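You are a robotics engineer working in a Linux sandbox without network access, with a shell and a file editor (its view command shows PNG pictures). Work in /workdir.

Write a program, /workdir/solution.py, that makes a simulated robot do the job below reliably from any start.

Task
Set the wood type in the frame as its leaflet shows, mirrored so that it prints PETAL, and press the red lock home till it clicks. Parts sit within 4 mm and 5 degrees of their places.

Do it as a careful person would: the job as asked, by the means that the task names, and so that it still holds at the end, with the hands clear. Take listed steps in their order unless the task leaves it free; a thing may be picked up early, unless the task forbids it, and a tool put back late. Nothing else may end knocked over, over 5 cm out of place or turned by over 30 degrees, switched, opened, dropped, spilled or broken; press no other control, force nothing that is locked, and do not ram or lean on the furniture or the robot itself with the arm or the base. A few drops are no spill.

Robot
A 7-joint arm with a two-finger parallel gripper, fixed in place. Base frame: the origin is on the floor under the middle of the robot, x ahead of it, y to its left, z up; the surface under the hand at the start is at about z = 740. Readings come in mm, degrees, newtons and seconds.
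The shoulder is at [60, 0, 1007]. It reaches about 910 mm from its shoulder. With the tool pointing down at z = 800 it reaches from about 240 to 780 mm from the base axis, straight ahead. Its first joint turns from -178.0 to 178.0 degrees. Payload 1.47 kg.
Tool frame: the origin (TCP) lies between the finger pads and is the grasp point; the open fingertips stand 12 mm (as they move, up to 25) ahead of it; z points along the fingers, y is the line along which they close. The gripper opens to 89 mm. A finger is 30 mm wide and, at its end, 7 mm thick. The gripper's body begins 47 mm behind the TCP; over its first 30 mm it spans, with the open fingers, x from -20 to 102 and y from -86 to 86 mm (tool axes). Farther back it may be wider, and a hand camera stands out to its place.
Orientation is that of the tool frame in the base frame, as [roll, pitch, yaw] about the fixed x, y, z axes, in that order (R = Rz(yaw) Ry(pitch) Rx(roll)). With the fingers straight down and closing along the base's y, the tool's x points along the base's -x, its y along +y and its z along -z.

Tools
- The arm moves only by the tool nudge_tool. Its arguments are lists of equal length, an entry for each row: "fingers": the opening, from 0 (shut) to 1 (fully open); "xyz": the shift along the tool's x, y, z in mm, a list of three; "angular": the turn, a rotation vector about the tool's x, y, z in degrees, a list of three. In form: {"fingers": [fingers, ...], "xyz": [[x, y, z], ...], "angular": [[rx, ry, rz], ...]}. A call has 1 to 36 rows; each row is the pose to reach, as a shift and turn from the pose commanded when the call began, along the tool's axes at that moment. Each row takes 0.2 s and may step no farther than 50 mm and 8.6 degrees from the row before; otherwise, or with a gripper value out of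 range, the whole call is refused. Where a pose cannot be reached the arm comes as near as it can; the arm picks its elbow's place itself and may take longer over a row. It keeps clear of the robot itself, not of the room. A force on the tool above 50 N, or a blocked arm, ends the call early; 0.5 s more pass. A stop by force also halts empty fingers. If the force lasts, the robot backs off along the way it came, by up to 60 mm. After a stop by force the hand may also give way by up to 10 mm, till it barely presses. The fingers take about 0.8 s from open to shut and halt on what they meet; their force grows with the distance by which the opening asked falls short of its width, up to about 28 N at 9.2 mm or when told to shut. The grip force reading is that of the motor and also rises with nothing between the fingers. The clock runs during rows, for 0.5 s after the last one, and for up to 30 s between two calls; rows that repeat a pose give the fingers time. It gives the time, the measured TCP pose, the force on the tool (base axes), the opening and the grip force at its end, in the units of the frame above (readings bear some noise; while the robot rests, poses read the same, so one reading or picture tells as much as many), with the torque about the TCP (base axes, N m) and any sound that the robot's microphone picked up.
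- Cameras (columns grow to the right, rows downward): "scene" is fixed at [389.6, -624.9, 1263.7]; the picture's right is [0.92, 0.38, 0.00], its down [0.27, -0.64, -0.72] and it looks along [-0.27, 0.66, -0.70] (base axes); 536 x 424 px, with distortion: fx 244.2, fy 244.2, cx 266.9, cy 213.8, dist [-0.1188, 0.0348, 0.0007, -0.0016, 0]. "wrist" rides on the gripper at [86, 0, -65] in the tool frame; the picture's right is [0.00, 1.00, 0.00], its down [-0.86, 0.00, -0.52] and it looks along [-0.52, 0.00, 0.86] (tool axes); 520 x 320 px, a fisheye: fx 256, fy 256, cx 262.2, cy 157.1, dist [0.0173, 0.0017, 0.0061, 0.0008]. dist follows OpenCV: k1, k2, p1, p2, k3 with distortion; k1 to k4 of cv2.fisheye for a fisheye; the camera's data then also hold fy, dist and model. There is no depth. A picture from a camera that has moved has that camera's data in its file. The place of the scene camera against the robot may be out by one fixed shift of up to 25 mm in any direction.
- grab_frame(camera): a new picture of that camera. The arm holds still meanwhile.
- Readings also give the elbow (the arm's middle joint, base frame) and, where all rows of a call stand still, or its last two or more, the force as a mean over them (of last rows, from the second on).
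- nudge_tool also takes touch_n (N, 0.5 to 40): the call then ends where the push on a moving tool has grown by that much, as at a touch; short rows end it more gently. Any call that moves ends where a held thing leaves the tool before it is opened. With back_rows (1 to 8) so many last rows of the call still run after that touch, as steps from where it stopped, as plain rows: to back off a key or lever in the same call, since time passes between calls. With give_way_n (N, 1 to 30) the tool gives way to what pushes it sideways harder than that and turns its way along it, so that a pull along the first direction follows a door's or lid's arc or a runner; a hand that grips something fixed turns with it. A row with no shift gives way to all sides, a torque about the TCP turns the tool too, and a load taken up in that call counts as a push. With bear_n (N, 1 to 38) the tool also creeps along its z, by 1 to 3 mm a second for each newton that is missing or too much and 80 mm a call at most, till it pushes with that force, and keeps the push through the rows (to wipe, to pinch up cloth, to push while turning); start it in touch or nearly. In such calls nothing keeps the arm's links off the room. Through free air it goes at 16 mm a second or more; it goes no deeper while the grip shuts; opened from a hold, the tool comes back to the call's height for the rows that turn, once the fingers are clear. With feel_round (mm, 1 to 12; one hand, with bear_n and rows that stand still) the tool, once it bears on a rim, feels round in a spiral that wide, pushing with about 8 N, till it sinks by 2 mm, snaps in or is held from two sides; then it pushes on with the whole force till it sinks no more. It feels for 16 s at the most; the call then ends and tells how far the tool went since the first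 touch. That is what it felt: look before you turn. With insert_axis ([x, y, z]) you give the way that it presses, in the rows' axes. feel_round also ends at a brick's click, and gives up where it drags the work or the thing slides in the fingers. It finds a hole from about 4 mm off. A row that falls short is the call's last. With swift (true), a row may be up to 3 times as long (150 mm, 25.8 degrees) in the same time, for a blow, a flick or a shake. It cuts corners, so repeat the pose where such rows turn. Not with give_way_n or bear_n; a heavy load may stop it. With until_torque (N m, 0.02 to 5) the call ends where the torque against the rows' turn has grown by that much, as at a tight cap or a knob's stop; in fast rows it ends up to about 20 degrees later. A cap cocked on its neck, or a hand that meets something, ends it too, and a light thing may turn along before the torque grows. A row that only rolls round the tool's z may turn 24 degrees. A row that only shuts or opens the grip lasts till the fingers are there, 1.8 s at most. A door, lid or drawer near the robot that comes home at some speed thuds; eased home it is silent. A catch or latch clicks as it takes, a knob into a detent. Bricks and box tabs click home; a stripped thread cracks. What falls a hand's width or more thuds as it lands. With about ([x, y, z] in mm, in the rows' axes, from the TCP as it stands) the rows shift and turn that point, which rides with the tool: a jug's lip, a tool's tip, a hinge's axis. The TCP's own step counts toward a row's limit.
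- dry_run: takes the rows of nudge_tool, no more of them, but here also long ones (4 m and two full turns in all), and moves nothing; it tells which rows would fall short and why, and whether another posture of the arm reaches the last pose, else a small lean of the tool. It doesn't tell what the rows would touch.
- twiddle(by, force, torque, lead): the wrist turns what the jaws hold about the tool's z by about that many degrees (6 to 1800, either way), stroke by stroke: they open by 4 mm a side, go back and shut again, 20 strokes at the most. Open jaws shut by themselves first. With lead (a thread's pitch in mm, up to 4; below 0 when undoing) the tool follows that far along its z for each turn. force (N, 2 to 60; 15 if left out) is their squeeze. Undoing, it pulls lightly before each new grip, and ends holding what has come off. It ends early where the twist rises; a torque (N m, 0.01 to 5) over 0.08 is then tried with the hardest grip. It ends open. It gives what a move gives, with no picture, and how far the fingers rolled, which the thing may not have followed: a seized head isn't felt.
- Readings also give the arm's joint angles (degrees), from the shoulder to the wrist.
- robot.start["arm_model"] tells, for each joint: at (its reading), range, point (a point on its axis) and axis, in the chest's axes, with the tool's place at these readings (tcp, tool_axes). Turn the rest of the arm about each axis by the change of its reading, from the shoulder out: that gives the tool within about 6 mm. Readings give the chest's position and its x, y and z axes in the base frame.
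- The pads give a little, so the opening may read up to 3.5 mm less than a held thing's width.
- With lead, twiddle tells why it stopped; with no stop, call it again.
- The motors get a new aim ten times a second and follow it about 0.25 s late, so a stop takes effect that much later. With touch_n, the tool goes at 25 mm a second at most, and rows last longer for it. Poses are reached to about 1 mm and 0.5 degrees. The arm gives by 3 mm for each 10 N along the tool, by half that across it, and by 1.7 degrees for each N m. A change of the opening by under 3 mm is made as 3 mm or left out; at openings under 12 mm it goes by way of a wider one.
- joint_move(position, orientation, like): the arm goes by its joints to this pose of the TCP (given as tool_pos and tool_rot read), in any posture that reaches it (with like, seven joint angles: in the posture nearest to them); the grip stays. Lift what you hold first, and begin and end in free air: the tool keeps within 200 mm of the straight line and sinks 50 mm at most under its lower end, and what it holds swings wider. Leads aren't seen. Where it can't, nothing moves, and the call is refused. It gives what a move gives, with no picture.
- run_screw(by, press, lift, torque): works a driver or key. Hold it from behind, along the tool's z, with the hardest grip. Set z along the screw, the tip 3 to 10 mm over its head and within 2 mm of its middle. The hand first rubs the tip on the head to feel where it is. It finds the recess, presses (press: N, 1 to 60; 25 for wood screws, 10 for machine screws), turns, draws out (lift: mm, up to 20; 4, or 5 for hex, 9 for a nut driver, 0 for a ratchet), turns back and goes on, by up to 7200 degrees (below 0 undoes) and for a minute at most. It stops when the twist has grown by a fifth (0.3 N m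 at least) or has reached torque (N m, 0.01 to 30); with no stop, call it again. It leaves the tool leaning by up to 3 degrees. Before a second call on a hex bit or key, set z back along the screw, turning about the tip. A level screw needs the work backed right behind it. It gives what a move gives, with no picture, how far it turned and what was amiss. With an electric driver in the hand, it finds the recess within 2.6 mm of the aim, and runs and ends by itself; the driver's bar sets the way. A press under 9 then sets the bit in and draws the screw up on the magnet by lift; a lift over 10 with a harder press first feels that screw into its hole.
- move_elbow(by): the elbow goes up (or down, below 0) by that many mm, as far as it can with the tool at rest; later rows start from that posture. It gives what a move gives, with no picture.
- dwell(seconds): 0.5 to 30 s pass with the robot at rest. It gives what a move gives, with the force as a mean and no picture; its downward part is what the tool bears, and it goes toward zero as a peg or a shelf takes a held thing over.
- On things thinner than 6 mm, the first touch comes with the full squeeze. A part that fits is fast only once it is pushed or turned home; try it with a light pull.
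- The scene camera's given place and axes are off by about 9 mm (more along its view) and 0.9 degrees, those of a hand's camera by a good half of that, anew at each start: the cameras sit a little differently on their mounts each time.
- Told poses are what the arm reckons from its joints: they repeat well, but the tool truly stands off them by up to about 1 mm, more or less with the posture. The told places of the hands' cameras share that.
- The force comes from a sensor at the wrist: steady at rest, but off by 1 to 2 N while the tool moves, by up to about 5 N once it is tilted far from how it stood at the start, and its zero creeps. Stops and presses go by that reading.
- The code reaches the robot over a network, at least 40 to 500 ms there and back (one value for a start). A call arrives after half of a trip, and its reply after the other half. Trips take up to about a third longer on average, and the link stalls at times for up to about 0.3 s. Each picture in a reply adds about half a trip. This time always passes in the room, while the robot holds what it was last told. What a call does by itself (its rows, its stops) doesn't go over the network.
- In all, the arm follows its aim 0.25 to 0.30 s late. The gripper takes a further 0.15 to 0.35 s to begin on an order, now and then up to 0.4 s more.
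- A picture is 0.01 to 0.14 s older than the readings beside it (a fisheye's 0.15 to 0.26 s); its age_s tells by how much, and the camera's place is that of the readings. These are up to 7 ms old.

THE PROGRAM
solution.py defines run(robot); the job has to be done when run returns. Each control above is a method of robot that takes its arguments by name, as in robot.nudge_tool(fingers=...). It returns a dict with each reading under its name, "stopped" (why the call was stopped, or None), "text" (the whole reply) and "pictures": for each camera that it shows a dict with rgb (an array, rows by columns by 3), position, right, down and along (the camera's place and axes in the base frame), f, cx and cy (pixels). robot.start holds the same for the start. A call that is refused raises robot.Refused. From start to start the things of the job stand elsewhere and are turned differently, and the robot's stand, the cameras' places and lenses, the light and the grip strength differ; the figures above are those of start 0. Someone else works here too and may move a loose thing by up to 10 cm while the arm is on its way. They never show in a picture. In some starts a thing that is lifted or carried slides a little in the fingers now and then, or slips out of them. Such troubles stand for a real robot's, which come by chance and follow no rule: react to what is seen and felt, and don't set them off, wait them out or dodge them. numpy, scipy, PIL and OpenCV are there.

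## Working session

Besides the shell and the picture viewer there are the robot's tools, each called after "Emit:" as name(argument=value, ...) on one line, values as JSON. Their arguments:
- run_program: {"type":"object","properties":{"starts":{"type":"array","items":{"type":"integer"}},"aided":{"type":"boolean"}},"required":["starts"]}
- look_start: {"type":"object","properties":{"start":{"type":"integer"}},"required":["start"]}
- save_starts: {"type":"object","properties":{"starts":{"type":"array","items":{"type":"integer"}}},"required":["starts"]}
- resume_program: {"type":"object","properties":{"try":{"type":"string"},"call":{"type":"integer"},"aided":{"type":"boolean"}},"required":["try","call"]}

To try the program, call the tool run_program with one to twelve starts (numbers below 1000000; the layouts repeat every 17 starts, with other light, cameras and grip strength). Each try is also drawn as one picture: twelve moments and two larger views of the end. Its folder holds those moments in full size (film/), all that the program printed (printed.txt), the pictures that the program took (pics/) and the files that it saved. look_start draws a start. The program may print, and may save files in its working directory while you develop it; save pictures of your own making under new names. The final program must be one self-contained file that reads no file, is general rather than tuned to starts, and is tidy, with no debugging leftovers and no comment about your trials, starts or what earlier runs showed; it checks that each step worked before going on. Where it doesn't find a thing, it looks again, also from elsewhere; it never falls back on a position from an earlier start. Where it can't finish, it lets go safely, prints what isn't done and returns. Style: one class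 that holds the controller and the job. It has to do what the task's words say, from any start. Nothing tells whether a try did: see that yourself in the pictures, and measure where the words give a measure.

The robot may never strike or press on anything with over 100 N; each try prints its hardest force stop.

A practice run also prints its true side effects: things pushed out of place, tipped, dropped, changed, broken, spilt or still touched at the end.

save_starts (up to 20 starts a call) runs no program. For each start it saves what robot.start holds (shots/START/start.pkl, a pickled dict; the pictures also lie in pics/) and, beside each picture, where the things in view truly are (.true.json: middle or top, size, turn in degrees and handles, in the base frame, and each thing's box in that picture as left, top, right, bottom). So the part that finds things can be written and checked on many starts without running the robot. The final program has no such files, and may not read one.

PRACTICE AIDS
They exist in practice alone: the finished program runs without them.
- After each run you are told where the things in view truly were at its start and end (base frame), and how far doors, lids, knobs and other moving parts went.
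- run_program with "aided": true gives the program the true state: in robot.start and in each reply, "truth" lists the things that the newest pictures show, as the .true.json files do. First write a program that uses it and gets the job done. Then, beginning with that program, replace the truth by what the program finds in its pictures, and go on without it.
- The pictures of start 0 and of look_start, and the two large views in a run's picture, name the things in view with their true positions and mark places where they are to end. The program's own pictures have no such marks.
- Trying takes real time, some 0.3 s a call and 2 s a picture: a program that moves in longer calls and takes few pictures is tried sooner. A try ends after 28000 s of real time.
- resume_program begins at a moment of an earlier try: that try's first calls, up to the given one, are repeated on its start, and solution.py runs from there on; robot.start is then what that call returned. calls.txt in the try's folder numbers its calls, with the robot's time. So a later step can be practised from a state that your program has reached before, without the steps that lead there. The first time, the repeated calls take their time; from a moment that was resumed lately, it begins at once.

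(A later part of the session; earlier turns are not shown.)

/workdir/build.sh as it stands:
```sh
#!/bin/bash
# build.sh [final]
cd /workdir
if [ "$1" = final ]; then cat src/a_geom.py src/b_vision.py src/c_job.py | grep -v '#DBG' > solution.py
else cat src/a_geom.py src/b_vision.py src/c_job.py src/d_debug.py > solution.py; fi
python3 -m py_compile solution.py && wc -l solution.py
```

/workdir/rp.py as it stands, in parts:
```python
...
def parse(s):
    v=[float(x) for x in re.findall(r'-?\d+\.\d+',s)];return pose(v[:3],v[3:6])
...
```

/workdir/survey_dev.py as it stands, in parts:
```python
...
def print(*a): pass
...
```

```bash
cd /workdir && cp -r src src_ctx6b && ./build.sh final && awk 'length>100' solution.py; grep -n -i -E 'dbg|debug|traceback|pickle|open\(|truth|imwrite|start [0-9]|trial' solution.py; python3 -m pyflakes solution.py 2>&1 | head; grep -n '^class \|^import\|^from' solution.py; python3 - <<'E'
import ast,re
s=open('/workdir/solution.py').read();t=ast.parse(s)
names=[n.name for n in ast.walk(t) if isinstance(n,ast.FunctionDef)]+[x.id for n in t.body if isinstance(n,ast.Assign) for tg in n.targets for x in ast.walk(tg) if isinstance(x,ast.Name)]
print('unused:',[n for n in names if len(re.findall(r'\b'+n+r'\b',s))<2])
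E
tail -32 solution.py
```

```text
1682 solution.py
python3.13: No module named pyflakes
10:from itertools import islice, product
11:from types import SimpleNamespace
13:import cv2
14:import numpy as np
15:from scipy.spatial import cKDTree
16:from scipy.spatial.transform import Rotation
778:class TypeSetter:
unused: ['__init__']
                return
        raise RuntimeError("the lock doesn't click")

    def let_go(self):
        """Lowers whatever is held till it touches, and takes the hand clear."""
        if self.held:
            self.creep(raised(self.aim, self.table - lowest(self.hand(self.aim))))
        if self.held:
            self.release(6)
        self.opening = OPEN
        if not self.travel(self.drawn_in(self.aim)):
            self.move(raised(self.aim, 40))

    def run(self):
        try:
            self.explore()
            self.set_line()
            self.lock_line()
        except Exception as error:
            print(f"Stopped: {error}.")
        self.let_go()
        amiss = [part.name for part in self.parts if not part.is_set]
        if amiss:
            print(f"Not done: not seen in place are {', '.join(amiss)}.")
        if not self.clicked:
            print("Not done: the lock isn't pressed home.")
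        elif not amiss:
            print("The line is set and locked.")


def run(robot):
    TypeSetter(robot).run()
```

Emit:
run_program(starts=[300,301,302,303,304,305,306,307,308])

```text
start 300: the program ran to its end; ended at 898 s after 379 calls; force stops 0; side effects: none; picture: runs/030_start300/film.png
truly, at the start (base frame, mm): type frame middle [619.0, -32.0, 749.0], turned -77.0 degrees; fern ornament block middle [620.0, -295.0, 758.0], turned -90.0 degrees; letter l block middle [763.0, 65.0, 752.0], turned -64.0 degrees; letter a block middle [681.0, 289.0, 758.0], turned 65.0 degrees; letter t block middle [462.0, 350.0, 752.0], turned 57.0 degrees; letter e block middle [395.0, -116.0, 752.0], turned -22.0 degrees; letter p block middle [620.0, 225.0, 758.0], turned -90.0 degrees; tulip ornament block middle [671.0, 199.0, 758.0], turned 157.0 degrees; spacing bar middle [714.0, -312.0, 754.0], turned -109.0 degrees; red spring lock middle [660.0, -475.0, 749.0], turned -88.0 degrees; type block board middle [665.0, 225.0, 744.0], turned -90.0 degrees
truly, at the end (base frame, mm): type frame middle [619.0, -32.0, 749.0], turned -77.0 degrees; fern ornament block middle [594.0, 44.0, 762.0], turned -77.0 degrees; letter l block middle [601.0, 20.0, 762.0], turned -77.0 degrees; letter a block middle [606.0, -2.0, 762.0], turned -77.0 degrees; letter t block middle [610.0, -28.0, 762.0], turned -77.0 degrees; letter e block middle [615.0, -49.0, 762.0], turned -77.0 degrees; letter p block middle [620.0, -70.0, 762.0], turned -77.0 degrees; tulip ornament block middle [626.0, -93.0, 762.0], turned -77.0 degrees; spacing bar middle [637.0, -28.0, 758.0], turned -77.0 degrees; red spring lock middle [630.0, -117.0,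 761.0], turned -78.0 degrees; type block board middle [665.0, 225.0, 744.0], turned -90.0 degrees; type lock board middle [665.0, -295.0, 744.0], turned -90.0 degrees; type setting leaflet middle [907.0, -37.0, 873.0], turned -89.0 degrees
The line is set and locked.

start 301: the program ran to its end; ended at 780 s after 348 calls; force stops 0; side effects: none; picture: runs/030_start301/film.png
truly, at the start (base frame, mm): type frame middle [544.0, -14.0, 749.0], turned -177.0 degrees; fern ornament block middle [520.0, -245.0, 758.0], turned -90.0 degrees; letter l block middle [356.0, 226.0, 752.0], turned 56.0 degrees; letter a block middle [609.0, 301.0, 758.0], turned -146.0 degrees; letter t block middle [386.0, 411.0, 752.0], turned 129.0 degrees; letter e block middle [559.0, -186.0, 758.0], turned -26.0 degrees; letter p block middle [553.0, 262.0, 758.0], turned -177.0 degrees; tulip ornament block middle [605.0, 240.0, 758.0], turned -90.0 degrees; spacing bar middle [610.0, -245.0, 754.0], turned -90.0 degrees; red spring lock middle [568.0, -335.0, 755.0], turned 0.0 degrees; type block board middle [565.0, 275.0, 744.0], turned -90.0 degrees
truly, at the end (base frame, mm): type frame middle [544.0, -14.0, 749.0], turned -177.0 degrees; fern ornament block middle [622.0, -3.0, 762.0], turned -177.0 degrees; letter l block middle [598.0, -4.0, 762.0], turned -177.0 degrees; letter a block middle [575.0, -5.0, 762.0], turned -177.0 degrees; letter t block middle [550.0, -7.0, 762.0], turned -177.0 degrees; letter e block middle [527.0, -7.0, 762.0], turned -177.0 degrees; letter p block middle [506.0, -9.0, 762.0], turned -177.0 degrees; tulip ornament block middle [482.0, -10.0, 762.0], turned -177.0 degrees; spacing bar middle [544.0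, -32.0, 758.0], turned -177.0 degrees; red spring lock middle [458.0, -11.0, 761.0], turned -177.0 degrees; type lock board middle [565.0, -245.0, 744.0], turned -90.0 degrees; type setting leaflet middle [830.0, 10.0, 873.0], turned -101.0 degrees; type block board middle [565.0, 275.0, 744.0], turned -90.0 degrees
The line is set and locked.

start 302: the program ran to its end; ended at 724 s after 330 calls; force stops 0; side effects: none; picture: runs/030_start302/film.png
truly, at the start (base frame, mm): type frame middle [602.0, 17.0, 749.0], turned -85.0 degrees; fern ornament block middle [515.0, -203.0, 758.0], turned 89.0 degrees; letter l block middle [355.0, 173.0, 752.0], turned 113.0 degrees; letter a block middle [608.0, 343.0, 758.0], turned -93.0 degrees; letter t block middle [420.0, 387.0, 752.0], turned 34.0 degrees; letter e block middle [501.0, -157.0, 758.0], turned -121.0 degrees; letter p block middle [519.0, 299.0, 758.0], turned 105.0 degrees; tulip ornament block middle [573.0, 235.0, 758.0], turned 72.0 degrees; spacing bar middle [610.0, -245.0, 754.0], turned -90.0 degrees; red spring lock middle [547.0, -418.0, 749.0], turned 26.0 degrees; type block board middle [565.0, 275.0, 744.0], turned -90.0 degrees
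truly, at the end (base frame, mm): type frame middle [602.0, 17.0, 749.0], turned -85.0 degrees; fern ornament block middle [589.0, 95.0, 762.0], turned -85.0 degrees; letter l block middle [591.0, 71.0, 762.0], turned -85.0 degrees; letter a block middle [593.0, 48.0, 762.0], turned -85.0 degrees; letter t block middle [595.0, 23.0, 762.0], turned -85.0 degrees; letter e block middle [596.0, 0.0, 762.0], turned -85.0 degrees; letter p block middle [598.0, -21.0, 762.0], turned -85.0 degrees; tulip ornament block middle [601.0, -44.0, 762.0], turned -85.0 degrees; spacing bar middle [620.0, 19.0, 758.0], turned -85.0 degrees; red spring lock middle [602.0, -69.0, 761.0], turned 95.0 degrees; type setting leaflet middle [807.0, 63.0, 873.0], turned -95.0 degrees; type block board middle [565.0, 275.0, 744.0], turned -90.0 degrees; type lock board middle [565.0, -245.0, 744.0], turned -90.0 degrees
The line is set and locked.

start 303: the program ran to its end; ended at 716 s after 331 calls; force stops 0; side effects: none; picture: runs/030_start303/film.png
truly, at the start (base frame, mm): type frame middle [600.0, 17.0, 749.0], turned -95.0 degrees; fern ornament block middle [520.0, -245.0, 758.0], turned -90.0 degrees; letter l block middle [405.0, 417.0, 752.0], turned 153.0 degrees; letter a block middle [631.0, 334.0, 758.0], turned -40.0 degrees; letter t block middle [508.0, 104.0, 752.0], turned -110.0 degrees; letter e block middle [746.0, -290.0, 752.0], turned 18.0 degrees; letter p block middle [520.0, 275.0, 758.0], turned -90.0 degrees; tulip ornament block middle [599.0, 270.0, 758.0], turned 134.0 degrees; spacing bar middle [610.0, -245.0, 754.0], turned -90.0 degrees; red spring lock middle [309.0, -287.0, 749.0], turned -122.0 degrees; type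 block board middle [565.0, 275.0, 744.0], turned -90.0 degrees; type setting leaflet middle [794.0, 69.0, 873.0], turned -91.0 degrees
truly, at the end (base frame, mm): type frame middle [600.0, 17.0, 749.0], turned -95.0 degrees; fern ornament block middle [601.0, 97.0, 762.0], turned -95.0 degrees; letter l block middle [599.0, 72.0, 762.0], turned -95.0 degrees; letter a block middle [596.0, 50.0, 762.0], turned -95.0 degrees; letter t block middle [594.0, 24.0, 762.0], turned -95.0 degrees; letter e block middle [592.0, 2.0, 762.0], turned -95.0 degrees; letter p block middle [590.0, -19.0, 762.0], turned -95.0 degrees; tulip ornament block middle [588.0, -43.0, 762.0], turned -95.0 degrees; spacing bar middle [618.0, 16.0, 758.0], turned -95.0 degrees; red spring lock middle [585.0, -67.0, 761.0], turned -95.0 degrees; type setting leaflet middle [794.0, 69.0, 873.0], turned -91.0 degrees; type block board middle [565.0, 275.0, 744.0], turned -90.0 degrees; type lock board middle [565.0, -245.0, 744.0], turned -90.0 degrees
The line is set and locked.

start 304: the program ran to its end; ended at 716 s after 323 calls; force stops 0; side effects: none; picture: runs/030_start304/film.png
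truly, at the start (base frame, mm): type frame middle [578.0, -133.0, 749.0], turned -91.0 degrees; fern ornament block middle [524.0, -350.0, 758.0], turned 167.0 degrees; letter l block middle [737.0, 123.0, 752.0], turned 48.0 degrees; letter a block middle [634.0, 136.0, 758.0], turned 25.0 degrees; letter t block middle [424.0, 71.0, 752.0], turned -57.0 degrees; letter e block middle [370.0, 1.0, 752.0], turned -89.0 degrees; letter p block middle [520.0, 125.0, 758.0], turned -90.0 degrees; tulip ornament block middle [578.0, 76.0, 758.0], turned 28.0 degrees; spacing bar middle [610.0, -395.0, 754.0], turned -90.0 degrees; red spring lock middle [338.0, -352.0, 749.0], turned -2.0 degrees; type block board middle [565.0, 125.0, 744.0], turned -90.0 degrees
truly, at the end (base frame, mm): type frame middle [578.0, -133.0, 749.0], turned -91.0 degrees; fern ornament block middle [572.0, -54.0, 762.0], turned -91.0 degrees; letter l block middle [571.0, -78.0, 762.0], turned -91.0 degrees; letter a block middle [571.0, -101.0, 762.0], turned -91.0 degrees; letter t block middle [571.0, -127.0, 762.0], turned -91.0 degrees; letter e block middle [570.0, -149.0, 762.0], turned -91.0 degrees; letter p block middle [570.0, -170.0, 762.0], turned -91.0 degrees; tulip ornament block middle [570.0, -194.0, 762.0], turned -91.0 degrees; spacing bar middle [596.0, -134.0, 758.0], turned -91.0 degrees; red spring lock middle [569.0, -218.0, 761.0], turned -92.0 degrees; type setting leaflet middle [795.0, -167.0, 873.0], turned -89.0 degrees; type block board middle [565.0, 125.0, 744.0], turned -90.0 degrees; type lock board middle [565.0, -395.0, 744.0], turned -90.0 degrees
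The line is set and locked.

start 305: the program ran to its end; ended at 734 s after 337 calls; force stops 0; side effects: none; picture: runs/030_start305/film.png
truly, at the start (base frame, mm): type frame middle [527.0, -107.0, 749.0], turned 35.0 degrees; fern ornament block middle [521.0, -365.0, 758.0], turned -143.0 degrees; letter l block middle [557.0, 117.0, 758.0], turned 38.0 degrees; letter a block middle [576.0, 267.0, 758.0], turned -90.0 degrees; letter t block middle [403.0, 55.0, 752.0], turned 118.0 degrees; letter e block middle [549.0, 29.0, 752.0], turned -92.0 degrees; letter p block middle [521.0, 194.0, 758.0], turned -76.0 degrees; tulip ornament block middle [605.0, 140.0, 758.0], turned -90.0 degrees; spacing bar middle [610.0, -345.0, 754.0], turned -90.0 degrees; red spring lock middle [426.0, -317.0, 749.0], turned -18.0 degrees; type block board middle [565.0, 175.0, 744.0], turned -90.0 degrees
truly, at the end (base frame, mm): type frame middle [527.0, -107.0, 749.0], turned 35.0 degrees; fern ornament block middle [466.0, -158.0, 762.0], turned 35.0 degrees; letter l block middle [486.0, -144.0, 762.0], turned 35.0 degrees; letter a block middle [505.0, -131.0, 762.0], turned 35.0 degrees; letter t block middle [526.0, -116.0, 762.0], turned 35.0 degrees; letter e block middle [545.0, -104.0, 762.0], turned 35.0 degrees; letter p block middle [562.0, -92.0, 762.0], turned 35.0 degrees; tulip ornament block middle [581.0, -78.0, 762.0], turned 35.0 degrees; spacing bar middle [517.0, -93.0, 758.0], turned -145.0 degrees; red spring lock middle [601.0, -64.0, 761.0], turned 35.0 degrees; type setting leaflet middle [799.0, -120.0, 873.0], turned -84.0 degrees; type lock board middle [565.0, -345.0, 744.0], turned -90.0 degrees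; type block board middle [565.0, 175.0, 744.0], turned -90.0 degrees
The line is set and locked.

start 306: the program ran to its end; ended at 770 s after 315 calls; force stops 0; side effects: none; picture: runs/030_start306/film.png
truly, at the start (base frame, mm): type frame middle [545.0, -35.0, 749.0], turned -88.0 degrees; fern ornament block middle [520.0, -295.0, 758.0], turned -90.0 degrees; letter l block middle [415.0, -111.0, 752.0], turned 21.0 degrees; letter a block middle [596.0, 303.0, 758.0], turned -45.0 degrees; letter t block middle [533.0, 161.0, 758.0], turned 137.0 degrees; letter e block middle [654.0, -89.0, 752.0], turned 59.0 degrees; letter p block middle [529.0, 240.0, 758.0], turned -89.0 degrees; tulip ornament block middle [614.0, 207.0, 758.0], turned -89.0 degrees; spacing bar middle [610.0, -295.0, 754.0], turned -90.0 degrees; red spring lock middle [417.0, -251.0, 749.0], turned -81.0 degrees; type block board middle [573.0, 241.0, 744.0], turned -89.0 degrees
truly, at the end (base frame, mm): type frame middle [545.0, -35.0, 749.0], turned -88.0 degrees; fern ornament block middle [535.0, 44.0, 762.0], turned -88.0 degrees; letter l block middle [536.0, 20.0, 762.0], turned -88.0 degrees; letter a block middle [537.0, -3.0, 762.0], turned -88.0 degrees; letter t block middle [539.0, -28.0, 762.0], turned -88.0 degrees; letter e block middle [539.0, -51.0, 762.0], turned -88.0 degrees; letter p block middle [541.0, -72.0, 762.0], turned -87.0 degrees; tulip ornament block middle [540.0, -96.0, 762.0], turned -87.0 degrees; spacing bar middle [563.0, -34.0, 758.0], turned -88.0 degrees; red spring lock middle [541.0, -120.0, 761.0], turned 93.0 degrees; type setting leaflet middle [800.0, -19.0, 873.0], turned -87.0 degrees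; type lock board middle [565.0, -295.0, 744.0], turned -90.0 degrees; type block board middle [573.0, 241.0, 744.0], turned -89.0 degrees
The line is set and locked.

start 307: the program ran to its end; ended at 1015 s after 430 calls; force stops 0; side effects: none; picture: runs/030_start307/film.png
truly, at the start (base frame, mm): type frame middle [629.0, 17.0, 749.0], turned -78.0 degrees; fern ornament block middle [574.0, -259.0, 758.0], turned 81.0 degrees; letter l block middle [698.0, 342.0, 758.0], turned -45.0 degrees; letter a block middle [614.0, 356.0, 758.0], turned -47.0 degrees; letter t block middle [483.0, 330.0, 752.0], turned -113.0 degrees; letter e block middle [798.0, -264.0, 752.0], turned 76.0 degrees; letter p block middle [580.0, 267.0, 758.0], turned -10.0 degrees; tulip ornament block middle [659.0, 263.0, 758.0], turned -92.0 degrees; spacing bar middle [660.0, -245.0, 754.0], turned -90.0 degrees; red spring lock middle [537.0, -340.0, 755.0], turned -154.0 degrees; type block board middle [621.0, 299.0, 744.0], turned -92.0 degrees
truly, at the end (base frame, mm): type frame middle [545.0, 52.0, 749.0], turned -75.0 degrees; fern ornament block middle [517.0, 127.0, 762.0], turned -75.0 degrees; letter l block middle [523.0, 103.0, 762.0], turned -75.0 degrees; letter a block middle [530.0, 81.0, 762.0], turned -75.0 degrees; letter t block middle [537.0, 56.0, 762.0], turned -75.0 degrees; letter e block middle [542.0, 35.0, 762.0], turned -75.0 degrees; letter p block middle [548.0, 14.0, 762.0], turned -75.0 degrees; tulip ornament block middle [554.0, -9.0, 762.0], turned -75.0 degrees; spacing bar middle [562.0, 57.0, 758.0], turned -75.0 degrees; red spring lock middle [559.0, -32.0, 761.0], turned -75.0 degrees; type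 block board middle [621.0, 299.0, 744.0], turned -92.0 degrees; type setting leaflet middle [856.0, 50.0, 873.0], turned -94.0 degrees; type lock board middle [615.0, -245.0, 744.0], turned -90.0 degrees
The line is set and locked.

start 308: the program ran to its end; ended at 681 s after 323 calls; force stops 0; side effects: none; picture: runs/030_start308/film.png
truly, at the start (base frame, mm): type frame middle [583.0, -36.0, 749.0], turned 135.0 degrees; fern ornament block middle [570.0, -295.0, 758.0], turned -90.0 degrees; letter l block middle [493.0, 418.0, 752.0], turned 65.0 degrees; letter a block middle [625.0, 268.0, 758.0], turned 141.0 degrees; letter t block middle [421.0, 115.0, 752.0], turned -11.0 degrees; letter e block middle [552.0, -201.0, 758.0], turned 117.0 degrees; letter p block middle [593.0, 199.0, 758.0], turned 96.0 degrees; tulip ornament block middle [655.0, 190.0, 758.0], turned -90.0 degrees; spacing bar middle [660.0, -295.0, 754.0], turned -90.0 degrees; red spring lock middle [598.0, -488.0, 749.0], turned 30.0 degrees; type lock board middle [615.0, -295.0, 744.0], turned -90.0 degrees; type block board middle [615.0, 225.0, 744.0], turned -90.0 degrees; type setting leaflet middle [858.0, 11.0, 873.0], turned -97.0 degrees
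truly, at the end (base frame, mm): type frame middle [583.0, -36.0, 749.0], turned 135.0 degrees; fern ornament block middle [644.0, -87.0, 762.0], turned 135.0 degrees; letter l block middle [627.0, -69.0, 762.0], turned 135.0 degrees; letter a block middle [610.0, -53.0, 762.0], turned 135.0 degrees; letter t block middle [592.0, -36.0, 762.0], turned 135.0 degrees; letter e block middle [576.0, -20.0, 762.0], turned 135.0 degrees; letter p block middle [561.0, -5.0, 762.0], turned 135.0 degrees; tulip ornament block middle [545.0, 12.0, 762.0], turned 135.0 degrees; spacing bar middle [571.0, -49.0, 758.0], turned -45.0 degrees; red spring lock middle [528.0, 29.0, 761.0], turned 136.0 degrees; type block board middle [615.0, 225.0, 744.0], turned -90.0 degrees; type lock board middle [615.0, -295.0, 744.0], turned -90.0 degrees; type setting leaflet middle [858.0, 11.0, 873.0], turned -97.0 degrees
The line is set and locked.
```

```bash
cd /workdir && ls runs/030_start307 && awk '{$1="";$2="";print}' runs/030_start30*/calls.txt | sort | uniq -c | sort -rn | head
```

```text
calls.txt
film
film.png
pics
printed.txt
solution.py
   2113   s nudge_tool
    944   s grab_frame
     58   s joint_move
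```

View /workdir/runs/030_start307/film.png

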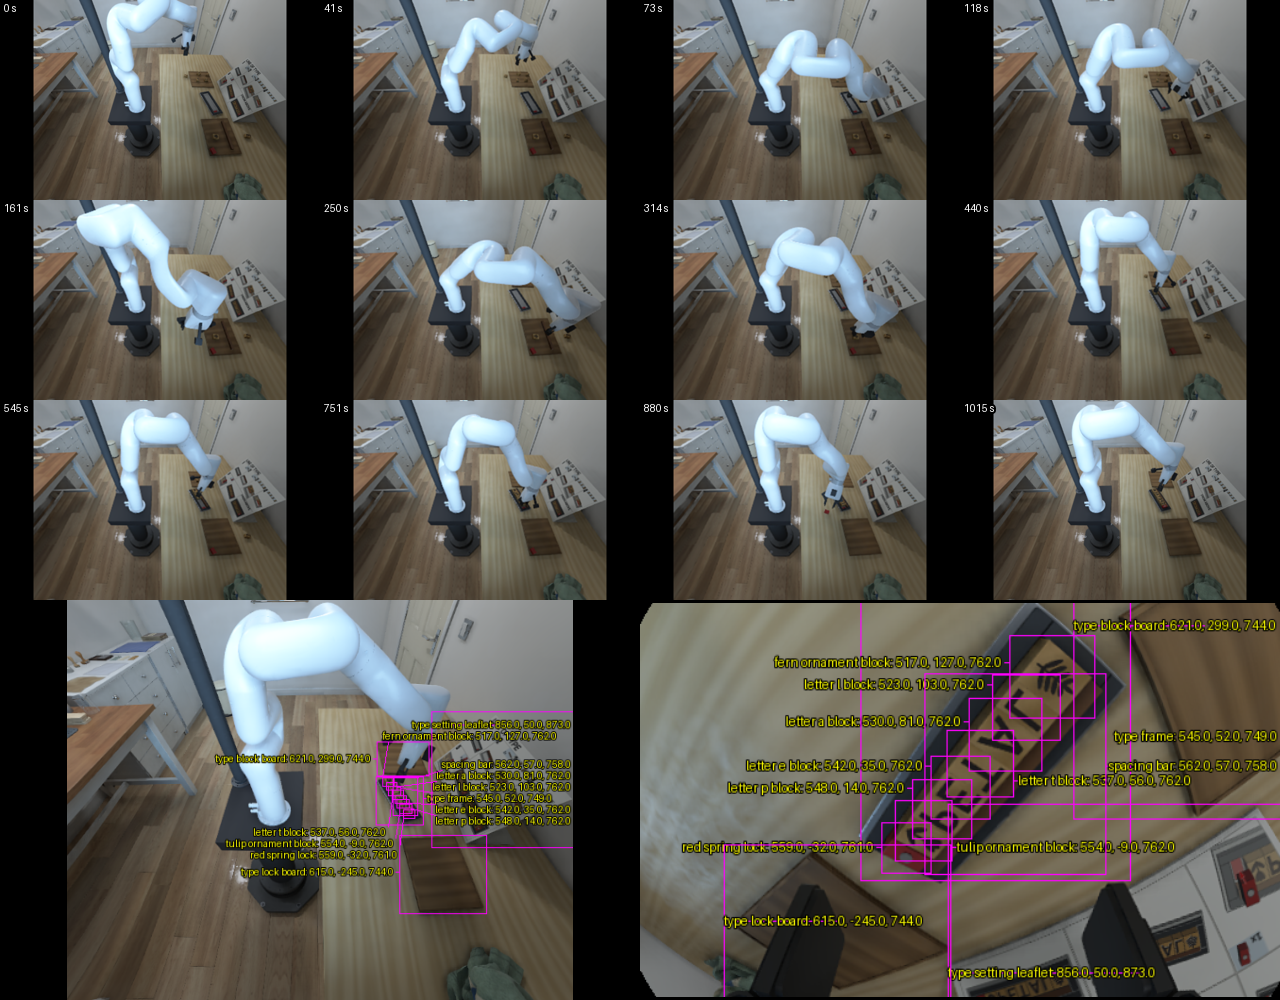

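```bash
cd /workdir && cat build.sh && grep -n "def note" -A 32 src/c_job.py && grep -n "print(" solution.py
```

```text
#!/bin/bash
# build.sh [final]
cd /workdir
if [ "$1" = final ]; then cat src/a_geom.py src/b_vision.py src/c_job.py | grep -v '#DBG' > solution.py
else cat src/a_geom.py src/b_vision.py src/c_job.py src/d_debug.py > solution.py; fi
python3 -m py_compile solution.py && wc -l solution.py
105:    def note(self, reading, goal):
106-        """Takes in a reply. Returns whether the tool got to its goal undisturbed."""
107-        self.reading = reading
108-        tool = self.tool()
109-        distance, angle = apart(tool, goal)
110-        arrived = not reading["stopped"] and distance < 4 and angle < 2
111-        share = min(0.6, 0.2 + apart(self.aim, goal)[0] / 600)
112-        self.aim = blend(goal, tool, share) if arrived else tool
113-        self.clicked |= any(word in str(reading.get("heard")) for word in ("click", "snap"))
114-        if not arrived: dbg("  stop", (reading["stopped"] or "short")[:45], round(distance, 1), round(angle, 1), reading["contact_force"], reading["gripper_width"])  #DBG
115-        if self.held and reading["gripper_width"] < self.grip.width - 5:
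116-            dbg("LOST", self.held.name, tool[:3, 3], reading["text"].split("chest axes")[-1].split("\n")[1:])  #DBG
117-            self.held.pose, self.held.spot = tool @ inverse(self.grip.tool), None
118-            self.held.pose[2, 3] = self.table + self.held.half[2]
119-            self.held = None
120-            return False
121-        return arrived
122-
123-    def send(self, path, **options):
124-        rows = [inverse(self.aim) @ T for T in path]
125-        fingers = float(np.clip((self.opening + 1.1) / 90, 0, 1)) if self.opening else 0.0
126-        return self.note(self.robot.nudge_tool(
127-            fingers=[fingers] * len(rows), xyz=[T[:3, 3].tolist() for T in rows],
128-            angular=[turn_of(T).tolist() for T in rows], **options), path[-1])
129-
130-    def move(self, *goals, step=38.0, **options):
131-        """Goes through the goals in straight lines and comes to rest. False if it was stopped."""
132-        path = []
133-        for start, goal in zip((self.aim, *goals), goals):
134-            distance, angle = apart(start, goal)
135-            count = int(max(distance / step, angle / 7.8)) + 1
136-            path += [blend(start, goal, (i + 1) / count) for i in range(count)]
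137-        path += path[-1:] * 2
1670:            print(f"Stopped: {error}.")
1674:            print(f"Not done: not seen in place are {', '.join(amiss)}.")
1676:            print("Not done: the lock isn't pressed home.")
1678:            print("The line is set and locked.")
```

```bash
cd /workdir && cat src/c_job.py | head -520
```

```text
# ---------------------------------------------------------------- the controller

OPEN = 88.0
TRAVEL_HEIGHT, VIEW_HEIGHT, SURVEY_HEIGHT = 48.0, 90.0, 175.0
APPROACH = pose((0, 0, -26))
# How low the fingers may go over bare table, and where a board's rim may be under them.
BARE_FLOOR, RIM_FLOOR = 0.8, BOARD_RIM + 0.5
AREA = ((230, -640), (920, 640))
BEARINGS = (45, 135, 225, 315)
# Rings of views round the shoulder: radius, the camera's bearing and the azimuths.
SURVEY = ((380, 270, (32, 6, -20, -46, -72)), (610, 90, (-37, -20, -3, 14, 31, 48)))
SECOND_SURVEY = ((610, 270, (54, 37, 20, 3, -14, -31)), (380, 90, (-40, -14, 12, 38, 64)))


class TypeSetter:
    """Drives the arm, keeps track of where things are, and does the job."""

    def __init__(self, robot):
        start = robot.start
        self.robot, self.reading = robot, start
        self.arm = {key: np.array(value) for key, value in start["arm_model"].items()}
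        self.chest = pose(start["chest position"])
        self.shoulder = apply(self.chest, self.arm["point"][0])
        self.aim, self.bias = tool_pose(start), np.zeros(6)
        self.mount = inverse(self.aim) @ camera_pose(start["pictures"]["wrist"])
        self.correction, self.table = np.eye(4), 740.0
        self.opening, self.held, self.grip = OPEN, None, None
        self.parts, self.frame, self.leaflet = make_parts(), make_frame(), make_leaflet()
        self.clutter = SimpleNamespace(pose=None, boxes=[], cloud=None, margin=5.0)
        self.bank = glyph_bank([part for part in self.parts if part.ink is not None])
        self.spots, self.not_bare, self.clicked = [], None, False

    # ------------------------------------------------------------ what the arm can reach

    def forward(self, joints):
        """The tool's pose at these joint angles, and each joint's point and axis."""
        T, points, axes = self.chest, [], []
        for point, axis, turn in zip(self.arm["point"], self.arm["axis"], joints - self.arm["at"]):
            points.append(apply(T, point))
            axes.append(T[:3, :3] @ axis)
            joint = pose(turn=axis * turn)
            T = T @ placed(joint, point - apply(joint, point))
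        tool = pose(self.arm["tcp"])
        tool[:3, :3] = self.arm["tool_axes"].T
        return T @ tool, np.array(points), np.array(axes)

    def azimuth(self, point):
        return heading(point - self.shoulder)

    def joints_for(self, tool):
        """The elbow-up posture that reaches a pose with room to spare, or None."""
        azimuth = self.azimuth(tool[:3, 3])
        joints = np.array([azimuth, 20, 0, 90, 0, 70, wrap(azimuth - yaw_of(tool) + 180)])
        for _ in range(25):
            T, points, axes = self.forward(joints)
            twist = cv2.Rodrigues(tool[:3, :3] @ T[:3, :3].T)[0].ravel()
            error = np.r_[tool[:3, 3] - T[:3, 3], 200 * twist]
            if norm(error) < 1:
                joints[6] = wrap(joints[6])
                low, high = self.arm["range"].T
                inside = (joints > low + 7).all() and (joints < high - 7).all()
                return joints if inside and 42 < joints[3] < 172 and joints[5] > 15 else None
            slopes = np.vstack([np.cross(axes, T[:3, 3] - points).T, 200 * axes.T])
            slopes[:, 2] = 0
            change = slopes.T @ np.linalg.solve(slopes @ slopes.T + 100 * np.eye(6), error)
            joints += np.clip(np.degrees(change), -20, 20)
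        return None

    def things(self, *skip):
        """The things whose places are known, but for those to skip and the one in the hand."""
        return [thing for thing in (*self.parts, self.frame, self.leaflet, self.clutter)
                if thing.pose is not None
                and not any(thing is other for other in (*skip, self.held))]

    def blockers(self, *skip):
        return [solid for thing in self.things(*skip) for solid in solids(thing, thing.pose)]

    def hand(self, tool, opening=None):
        """The boxes that the hand fills at a pose: empty at an opening, or else as it is now."""
        if opening is None and self.held:
            load = solids(self.held, tool @ inverse(self.grip.tool))
            return self.hand(tool, self.grip.span) + load
        return [(tool @ T, half) for T, half in hand_boxes(opening or self.opening)]

    def clearance(self, boxes, things):
        """How far some boxes keep from the things, beyond the things' margins."""
        room = 50.0
        for thing in things:
            cloud = apply(thing.pose, thing.cloud)
            low, high = cloud.min(0), cloud.max(0)
            for T, half in boxes:
                if norm(np.clip(T[:3, 3], low, high) - T[:3, 3]) < norm(half) + 30:
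                    room = min(room, box_distance(T, half, cloud).min() - thing.margin)
        return room

    def lifted(self, tool):
        return raised(tool, max(0.0, self.table + TRAVEL_HEIGHT - lowest(self.hand(tool))))

    # ------------------------------------------------------------ moving

    def tool(self):
        """The tool's pose by the last reading, less the bias of the readings."""
        return shifted(tool_pose(self.reading), self.bias)

    def note(self, reading, goal):
        """Takes in a reply. Returns whether the tool got to its goal undisturbed."""
        self.reading = reading
        tool = self.tool()
        distance, angle = apart(tool, goal)
        arrived = not reading["stopped"] and distance < 4 and angle < 2
        share = min(0.6, 0.2 + apart(self.aim, goal)[0] / 600)
        self.aim = blend(goal, tool, share) if arrived else tool
        self.clicked |= any(word in str(reading.get("heard")) for word in ("click", "snap"))
        if not arrived: dbg("  stop", (reading["stopped"] or "short")[:45], round(distance, 1), round(angle, 1), reading["contact_force"], reading["gripper_width"])  #DBG
        if self.held and reading["gripper_width"] < self.grip.width - 5:
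            dbg("LOST", self.held.name, tool[:3, 3], reading["text"].split("chest axes")[-1].split("\n")[1:])  #DBG
            self.held.pose, self.held.spot = tool @ inverse(self.grip.tool), None
            self.held.pose[2, 3] = self.table + self.held.half[2]
            self.held = None
            return False
        return arrived

    def send(self, path, **options):
        rows = [inverse(self.aim) @ T for T in path]
        fingers = float(np.clip((self.opening + 1.1) / 90, 0, 1)) if self.opening else 0.0
        return self.note(self.robot.nudge_tool(
            fingers=[fingers] * len(rows), xyz=[T[:3, 3].tolist() for T in rows],
            angular=[turn_of(T).tolist() for T in rows], **options), path[-1])

    def move(self, *goals, step=38.0, **options):
        """Goes through the goals in straight lines and comes to rest. False if it was stopped."""
        path = []
        for start, goal in zip((self.aim, *goals), goals):
            distance, angle = apart(start, goal)
            count = int(max(distance / step, angle / 7.8)) + 1
            path += [blend(start, goal, (i + 1) / count) for i in range(count)]
        path += path[-1:] * 2
        while path:
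            count = 1
            while count < min(36, len(path)) and apart(self.aim, path[count])[1] < 165:
                count += 1
            if not self.send(path[:count], **options):
                return False
            path = path[count:]
        return True

    def creep(self, *goals, step=2.0):
        """Moves slowly, and stops at a touch."""
        return self.move(*goals, step=step, touch_n=4.0)

    def bear(self, force):
        """Pushes along the fingers with a force, giving way sideways."""
        self.send([self.aim] * 14, bear_n=force, give_way_n=3)
        dbg("  press", force, self.reading["tool_pos"][2], self.reading["contact_force"], self.reading.get("heard"))  #DBG

    def set_opening(self, opening):
        self.opening = opening
        return self.send([self.aim] * 3)

    def reset_posture(self, tool):
        """Goes by the joints to the elbow-up posture at a pose. False if that fails."""
        angles = Rotation.from_matrix(tool[:3, :3]).as_euler("xyz", degrees=True)
        joints = self.joints_for(tool)
        try:
            return joints is not None and self.note(self.robot.joint_move(
                position=tool[:3, 3].tolist(), orientation=angles.tolist(),
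                like=joints.tolist()), tool)
        except self.robot.Refused:
            return False

    def sweep(self, start, goal):
        """The poses on a way by the joints from one pose to another, at travelling height."""
        first, last = self.joints_for(start), self.joints_for(goal)
        if last is None:
            return None
        if first is None:
            first = np.array(self.reading["joint angles"])
        fine = [self.forward(first + share * (last - first))[0] for share in np.linspace(0, 1, 120)]
        heights = np.linspace(start[2, 3], goal[2, 3], len(fine))
        path = [start]
        for T, height in zip(fine, heights):
            T[2, 3] = height
            distance, angle = apart(path[-1], self.lifted(T))
            if distance > 29 or angle > 5.8:
                path.append(self.lifted(T))
        return path[1:] + [goal]

    def drawn_in(self, tool):
        """A pose nearer to the robot and higher, from which the hand can turn freely."""
        azimuth = self.azimuth(tool[:3, 3])
        bearing = np.clip((yaw_of(tool) - azimuth) % 360, 25, 335)
        return self.polar(min(470, norm((tool[:3, 3] - self.shoulder)[:2])), azimuth, bearing, 160)

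    def polar(self, radius, azimuth, bearing, height):
        x, y, _ = self.shoulder + apply(pose(turn=(0, 0, azimuth)), (radius, 0, 0))
        return placed(facing(azimuth + bearing), (x, y, self.table + height))

    def travel(self, goal):
        """Rises, and goes round the tall things to a pose, or above it if it lies low."""
        start, goal = self.lifted(self.aim), self.lifted(goal)
        tall = [thing for thing in (self.leaflet, self.clutter) if thing.pose is not None]
        near, far, routes = self.drawn_in(start), self.drawn_in(goal), []
        for stops in ((), (near,), (far,), (near, far)):
            legs = [self.sweep(a, b) for a, b in zip((start, *stops), (*stops, goal))]
            if all(legs):
                path = [T for leg in legs for T in leg]
                routes.append((min(self.clearance(self.hand(T), tall) for T in path), path))
                if routes[-1][0] > 0:
                    break
        room, path = max(routes, key=lambda route: route[0], default=(-np.inf, None))
        if room <= 0: dbg("  route room", room)  #DBG
        if room < -8:
            return False
        return self.straighten() and self.move(start, *path) and self.straighten()

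    def straighten(self):
        """Brings the elbow back up if it has wandered aside. False if the arm was stopped."""
        here, held = self.lifted(self.aim), self.held
        above = raised(here, 45)
        if abs(self.reading["joint angles"][2]) < 35 or self.joints_for(above) is None:
            return True
        dbg("  elbow", self.reading["joint angles"])  #DBG
        if not self.move(here, above):
            return False
        self.reset_posture(above)
        return self.held is held and self.move(here)

    # ------------------------------------------------------------ looking

    def look(self):
        picture = self.robot.grab_frame(camera="wrist")["pictures"]["wrist"]
        camera = camera_pose(picture)
        tool, read = camera @ inverse(self.mount), self.tool()
        change = 0.2 * np.r_[tool[:3, 3] - read[:3, 3], turn_of(tool @ inverse(read))]
        self.bias, self.aim = self.bias + change, shifted(self.aim, change)
        view = make_view(picture, camera @ self.correction, tool, self.reading["gripper_width"])
        return altered(view, read=tool_pose(self.reading))

    def viewpoint(self, point, bearing, lean=0.0):
        """A free pose from which the camera shows a point, or None."""
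        radius, azimuth = norm((point - self.shoulder)[:2]), self.azimuth(point)
        sheet = solids(self.leaflet, self.leaflet.pose, 5.0)
        for rise, back in product((0, 70), (0, 40, -50, 80, -100, 120, 160)):
            tool = self.polar(radius - back, azimuth, bearing, VIEW_HEIGHT + rise)
            tool = self.lifted(tool @ pose(turn=(0, -lean, 0)))
            camera = tool @ self.mount
            x, y, z = apply(inverse(camera), point)
            if (abs(x) < 1.2 * z and -0.55 * z < y < 0.4 * z
                    and not hidden(camera[:3, 3], point[None], sheet)[0]
                    and self.clearance(self.hand(tool), self.things()) > 3
                    and self.joints_for(tool) is not None):
                return tool
        return None

    def look_around(self, point):
        """Yields views of a point from one side after the other."""
        self.opening = self.opening if self.held else OPEN
        tools = [self.viewpoint(point, bearing) for bearing in BEARINGS]
        if sum(tool is not None for tool in tools) < 3:
            tools += [self.viewpoint(point, bearing) for bearing in (90, 270, 20, 340)]
        tools = [tool for tool in tools if tool is not None]
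        while tools:
            roll = self.reading["joint angles"][6]
            tools.sort(key=lambda tool: abs(self.joints_for(tool)[6] - roll))
            if self.travel(tools.pop(0)):
                yield self.look()

    def survey(self, rings):
        self.opening = self.opening if self.held else OPEN
        return [self.look() for radius, bearing, azimuths in rings for azimuth in azimuths
                if self.travel(self.polar(radius, azimuth, bearing, SURVEY_HEIGHT))]

    # ------------------------------------------------------------ finding the fixed things

    def find_leaflet(self, views):
        points = grid((300, -560), (980, 560), self.table + 2, 4)
        channels = [mosaic(views, points)[0] @ YELLOWNESS]
        score, T = match_pattern(channels, points, 4, leaflet_pattern, 260, range(-130, -49, 2))[0]
        self.leaflet.pose = T
        dbg("leaflet", round(score, 2), T)  #DBG
        return score > 0.6

    def find_frame(self, views):
        """Seeks the frame anywhere in the views; its red mark tells its ends apart."""
        points = grid(*AREA, self.table + 15, 4)
        sheet = solids(self.leaflet, self.leaflet.pose)
        colours = mosaic(views, points, sheet)[0]
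        score, T = match_pattern([colours @ BRIGHTNESS, colours @ YELLOWNESS], points, 4,
                                 frame_pattern, 144, range(0, 180, 5))[0]
        dbg("frame", round(score, 2), T)  #DBG
        if score < 0.4:
            return False
        mark = grid(np.subtract(LOCK_MARK, 10), np.add(LOCK_MARK, 10), -3, 2)
        T = max((T, T @ HALF_TURNS[1]),
                key=lambda T: (mosaic(views, apply(T, mark), sheet)[0] @ REDNESS).mean())
        T[2, 3] = self.table
        views = nearest_views(views, raised(T, 20), sheet)
        result = fit(self.frame, T, views, (10, 10, 0.5, 0.1, 0.1, 5), sheet, 12, outline=True)
        self.place_frame(result.pose)
        return True

    def place_frame(self, T):
        """Notes the frame's pose; the parts in it go along."""
        for part in self.parts:
            if part.is_set:
                part.pose = T @ inverse(self.frame.pose) @ part.pose
        self.frame.pose = T

    def track_frame(self, views):
        """Refines the frame's pose. False if it isn't where it was.

        One view tells little about where the frame lies lengthwise, and leaves that as it is.
        """
        guess = levelled(placed(self.frame.pose, (*self.frame.pose[:2, 3], self.table)))
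        blockers, sigma = self.blockers(self.frame), (4, 4, 0.4, 0.1, 0.1, 2)
        if self.held:
            blockers += solids(self.held, views[-1].tool @ inverse(self.grip.tool), 1.5)
        rough = fit(self.frame, guess, views, sigma, blockers, 12, outline=True).pose
        near = fit(self.frame, guess, views, (0.5, 0.5, 0.4, 0.1, 0.1, 0.4), blockers, 3)
        far = fit(self.frame, rough, views, sigma, blockers, 3)
        result = far if far.share > near.share + 0.05 else near
        change = inverse(guess) @ result.pose
        dbg("  track", round(result.share, 2), round(result.found), change)  #DBG
        if result.share < (0.42 if result is near else 0.5) or result.found < 25:
            return False
        if len(views) == 1:
            if abs(change[0, 3]) > 4 or abs(change[1, 3]) > 3:
                return False
            change[0, 3] = 0
        self.place_frame(guess @ change)
        return True

    def locate_frame(self):
        """Finds the frame again, near its last place or else anywhere."""
        for attempt in range(3):
            views = list(islice(self.look_around(raised(self.frame.pose, 15)[:3, 3]), 2))
            if self.track_frame(views) or self.find_frame(views) and self.track_frame(views):
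                return
            self.find_frame(self.survey(SECOND_SURVEY if attempt else SURVEY))
        raise RuntimeError("the frame can't be found")

    def feel_floor(self, frame):
        """Touches the frame's floor with the shut fingers. Returns the floor's height, or None."""
        self.opening = 0.0
        middle = frame[:3, 3] + FLOOR * UP
        tool = placed(facing(self.azimuth(middle) + 300), middle + finger_reach(0) * UP)
        height = None
        if self.travel(tool) and self.creep(raised(tool, 6), step=5.0):
            if not self.creep(raised(tool, -5), step=1.0):
                self.move(raised(self.aim, -1.8))
                height = self.tool()[2, 3] - finger_reach(0)
                dbg("floor", height, self.reading["contact_force"])  #DBG
        self.move(raised(tool, 30))
        return height

    def fit_mount(self, views):
        """Tells the camera's given place on the hand from the bias of the tool's readings."""
        rows = [np.c_[view.read[:3, :3], np.eye(3)] for view in views] + [np.eye(6)[3:] / 5]
        gaps = [(view.camera - view.read)[:3, 3] for view in views] + [np.zeros(3)]
        solution = np.linalg.lstsq(np.vstack(rows), np.concatenate(gaps), rcond=None)[0]
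        self.mount[:3, 3], self.bias[:3] = solution[:3], solution[3:]
        self.aim = self.tool()
        dbg("mount", solution)  #DBG

    def calibrate(self):
        """Fits the camera's true place on the hand, and the table's height, on the frame."""
        middle, views = raised(self.frame.pose, 15)[:3, 3], []
        self.opening, self.correction = OPEN, np.eye(4)
        for bearing, lean in ((35, 0), (90, -35), (145, 0), (215, 0), (270, -35), (325, 0)):
            tool = self.viewpoint(middle, bearing, lean)
            if tool is not None and self.travel(tool):
                views.append(self.look())
        if len(views) < 4 or not self.find_frame(views):
            return False
        self.fit_mount(views)
        blockers, T = self.blockers(self.frame), self.frame.pose
        result = fit(self.frame, T, views, (10, 10, 5, 0.2, 0.2, 3), blockers, 20,
                     mount=True, outline=True)
        dbg("rough", len(views), round(result.share, 2), result.pose, result.correction)  #DBG
        if result.share < 0.45 or norm(result.pose[:2, 3] - middle[:2]) > 30:
            return False
        floor = self.feel_floor(result.pose)
        if floor is None:
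            return False
        self.table = floor - FLOOR
        result.pose[2, 3] = self.table
        for radius, outline in ((8, True), (3, False)):
            self.correction = self.correction @ result.correction
            views = [altered(view, camera=view.camera @ result.correction) for view in views]
            result = fit(self.frame, result.pose, views, (5, 5, 0.01, 0.2, 0.2, 2), blockers,
                         radius, mount=True, outline=outline)
        self.correction, self.frame.pose = self.correction @ result.correction, result.pose
        dbg("calib", round(result.share, 2), result.pose, self.correction)  #DBG
        return result.share > 0.55

    def map_table(self, views):
        """Notes cloth that lies about as an obstacle, and spots of bare table to work on."""
        points = grid(*AREA, self.table + 10, 5)
        known = solids(self.leaflet, self.leaflet.pose, 15) + solids(self.frame, self.frame.pose, 8)
        colours, seen = mosaic(views, points, known)
        warmth, red, light = (blurred(colours @ mix, 0.8) - np.median(colours[seen] @ mix)
                              for mix in (WARMTH, REDNESS, BRIGHTNESS))

        cloth = np.uint8(seen & (warmth < -0.13) & (red < 0.03) & (light < 0.1))
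        cloth = cv2.morphologyEx(cloth, cv2.MORPH_OPEN, disc(5))
        inside = 5 * cv2.distanceTransform(cloth | np.uint8(~seen), cv2.DIST_L2, 3)
        if cloth.any():
            tops = points + np.minimum(15 + 1.3 * inside, 105)[..., None] * UP
            self.clutter.pose, self.clutter.cloud = np.eye(4), tops[cloth > 0][::2]

        plain = seen & (np.abs(warmth) < 0.11) & (np.abs(red) < 0.13)
        plain &= cv2.morphologyEx(light, cv2.MORPH_GRADIENT, disc(3)) < 0.2
        regions = cv2.connectedComponents(cv2.erode(np.uint8(plain), disc(3)), connectivity=4)[1]
        bare = regions == np.bincount(regions[regions > 0], minlength=2).argmax()
        room = 5 * cv2.distanceTransform(np.uint8(bare), cv2.DIST_L2, 3)
        radius = norm((points - self.shoulder)[..., :2])
        merit = np.minimum(room, 90) - 0.06 * norm(points - self.frame.pose[:3, 3])
        merit += 0.2 * np.minimum(points[..., 0] - points[bare][:, 0].min(), 200)
        merit[(room < 40) | (radius < 340) | (radius > 620)] = -np.inf
        self.spots = []
        while len(self.spots) < 14 and np.isfinite(merit.max()):
            at = np.unravel_index(merit.argmax(), merit.shape)
            self.spots.append(points[at] - 10 * UP)
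            merit[norm(points - points[at]) < 60] = -np.inf
        self.not_bare = cKDTree(points[~bare][:, :2])
        dbg_map(self, colours, bare, cloth, points)  #DBG

    # ------------------------------------------------------------ finding the parts

    def guesses(self, part, views, area, thorough):
        """Poses at which the views hint that a part may lie, the likeliest first."""
        fixed, guesses = solids(self.leaflet, self.leaflet.pose, 5.0), []
        if part.name == "bar":
            points = grid(*area, self.table + 16, 3)
            colours = mosaic(views, points, fixed)[0]
            hits = match_pattern([colours @ REDNESS, colours @ WARMTH], points, 3, bar_pattern, 111,
                                 range(0, 180, 3))
            return [guess for _, T in hits for guess in bar_poses(T, self.table)]
        if part.ink is not None:
            for view in views:
                if view.glyphs is None:
                    view.glyphs = find_glyphs(view, self.bank, self.table + 28, fixed)
            hits = [(score, view.camera[:3, 3], T) for view in views
                    for score, name, T in view.glyphs if name == part.name]
            for _, eye, T in sorted(hits, key=lambda hit: -hit[0])[:3]:
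                sight = (eye - T[:3, 3]) / (eye[2] - T[2, 3])
                guesses += [pose(rise * sight + (part.half[2] - INK_HEIGHT) * UP) @ T
                            for rise in ((-4, 2, 8, 14, 21, 28) if thorough else (-2, 5))]
        if thorough or part.ink is None:
            others = [(other.pose, other.half + 2) for other in self.parts
                      if other is not part and other.pose is not None]
            painted = [painted_out(view, others) for view in views]
            for strength, middle in find_patches(painted, part.tint, *area, self.table, fixed):
                near = nearest_views(views, pose(middle), fixed)
                if near and strength > (0.25 if part.ink is None else 0.04):
                    fits = [fit(part, T, near, (10, 10, 10, 15, 15, 15), others, 16, outline=True)
                            for T in box_poses(part, middle, near)]
                    fits.sort(key=lambda result: -result.share)
                    guesses += [result.pose @ flip for result in fits[:3]
                                for flip in HALF_TURNS[::len(part.flips)]]
        return guesses

    def rivals(self, part, T):
        """The other parts that are thought to lie where pose T puts this one."""
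        return [other for other in self.parts
                if other is not part and other.pose is not None and apart(other.pose, T)[0] < 14]

    def examine(self, part, guess, views, sigma=(5, 5, 5, 12, 12, 12), radius=6):
        """Fits a part near a guess. Returns the fit if the part's edges are there, else None."""
        views = nearest_views(views, guess, solids(self.leaflet, self.leaflet.pose))
        blockers = self.blockers(part, *self.rivals(part, guess))
        result = fit(part, guess, views, sigma, blockers, radius)
        result.views, result.blockers = views, blockers
        bottom = lowest(solids(part, result.pose)) - self.table
        dbg_fit(self, part, result, None, views)  #DBG
        return result if result.share > 0.47 and result.found > 15 and -4 < bottom < 40 else None

    def is_genuine(self, part, result):
        """Whether a fit shows this very part: a block must bear its glyph, if that shows."""
        for other in self.rivals(part, result.pose):
            rival = self.examine(other, other.pose, result.views)
            if rival and rival.share > result.share:
                return False
        if part.ink is None:
            return True
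        match = ink_match(part, result.pose, result.views, result.blockers)
        if match is None:
            return (result.share > 0.6 and result.found > 25 * len(result.views)
                    and not upright(result.pose))
        return result.found > 30 and match > (0.8 if upright(result.pose) else 0.6)

    def best_fit(self, part, guesses, views):
        results = [self.examine(part, guess, views) for guess in guesses if guess is not None]
        return max((result for result in results if result and self.is_genuine(part, result)),
                   key=lambda result: result.evidence, default=None)

    def recognise(self, part, views, area=AREA, thorough=False):
        """Seeks a part in the views and notes its pose. False if they don't show it."""
        best = self.best_fit(part, [part.pose, *self.guesses(part, views, area, thorough)], views)
        if best is None:
            dbg("not seen", part.name, len(views), thorough)  #DBG
            return False
        for _ in range(2 if part.name == "bar" else 0):
            along = [best.pose @ pose((shift, 0, 0)) for shift in range(-36, 37, 4)]
            best = self.best_fit(part, along + bar_poses(best.pose, self.table), views) or best
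        T = max((best.pose @ flip for flip in part.flips), key=lambda T: round(T[2, 2]))
        part.pose = levelled(T) if tilt_of(T) < 3 else T
        for other in self.rivals(part, T):
            other.pose, other.is_set = None, False
        if part.spot is not None and norm((T[:3, 3] - part.spot)[:2]) > 25:
            part.spot = None
        dbg("seen", part.name, len(views), round(best.share, 2), round(best.found), T, "up", "%d%+d" % up_axis(T), "tilt", round(tilt_of(T), 1))  #DBG
        return True

    def seek_near(self, part, hint):
        """Looks for a part round a hint, and follows it if it shows elsewhere. True once found."""
        for _ in range(3):
            middle = hint[:3, 3]
            area, looks = (middle[:2] - 220, middle[:2] + 220), self.look_around(middle)
            views = list(islice(looks, 2))
```

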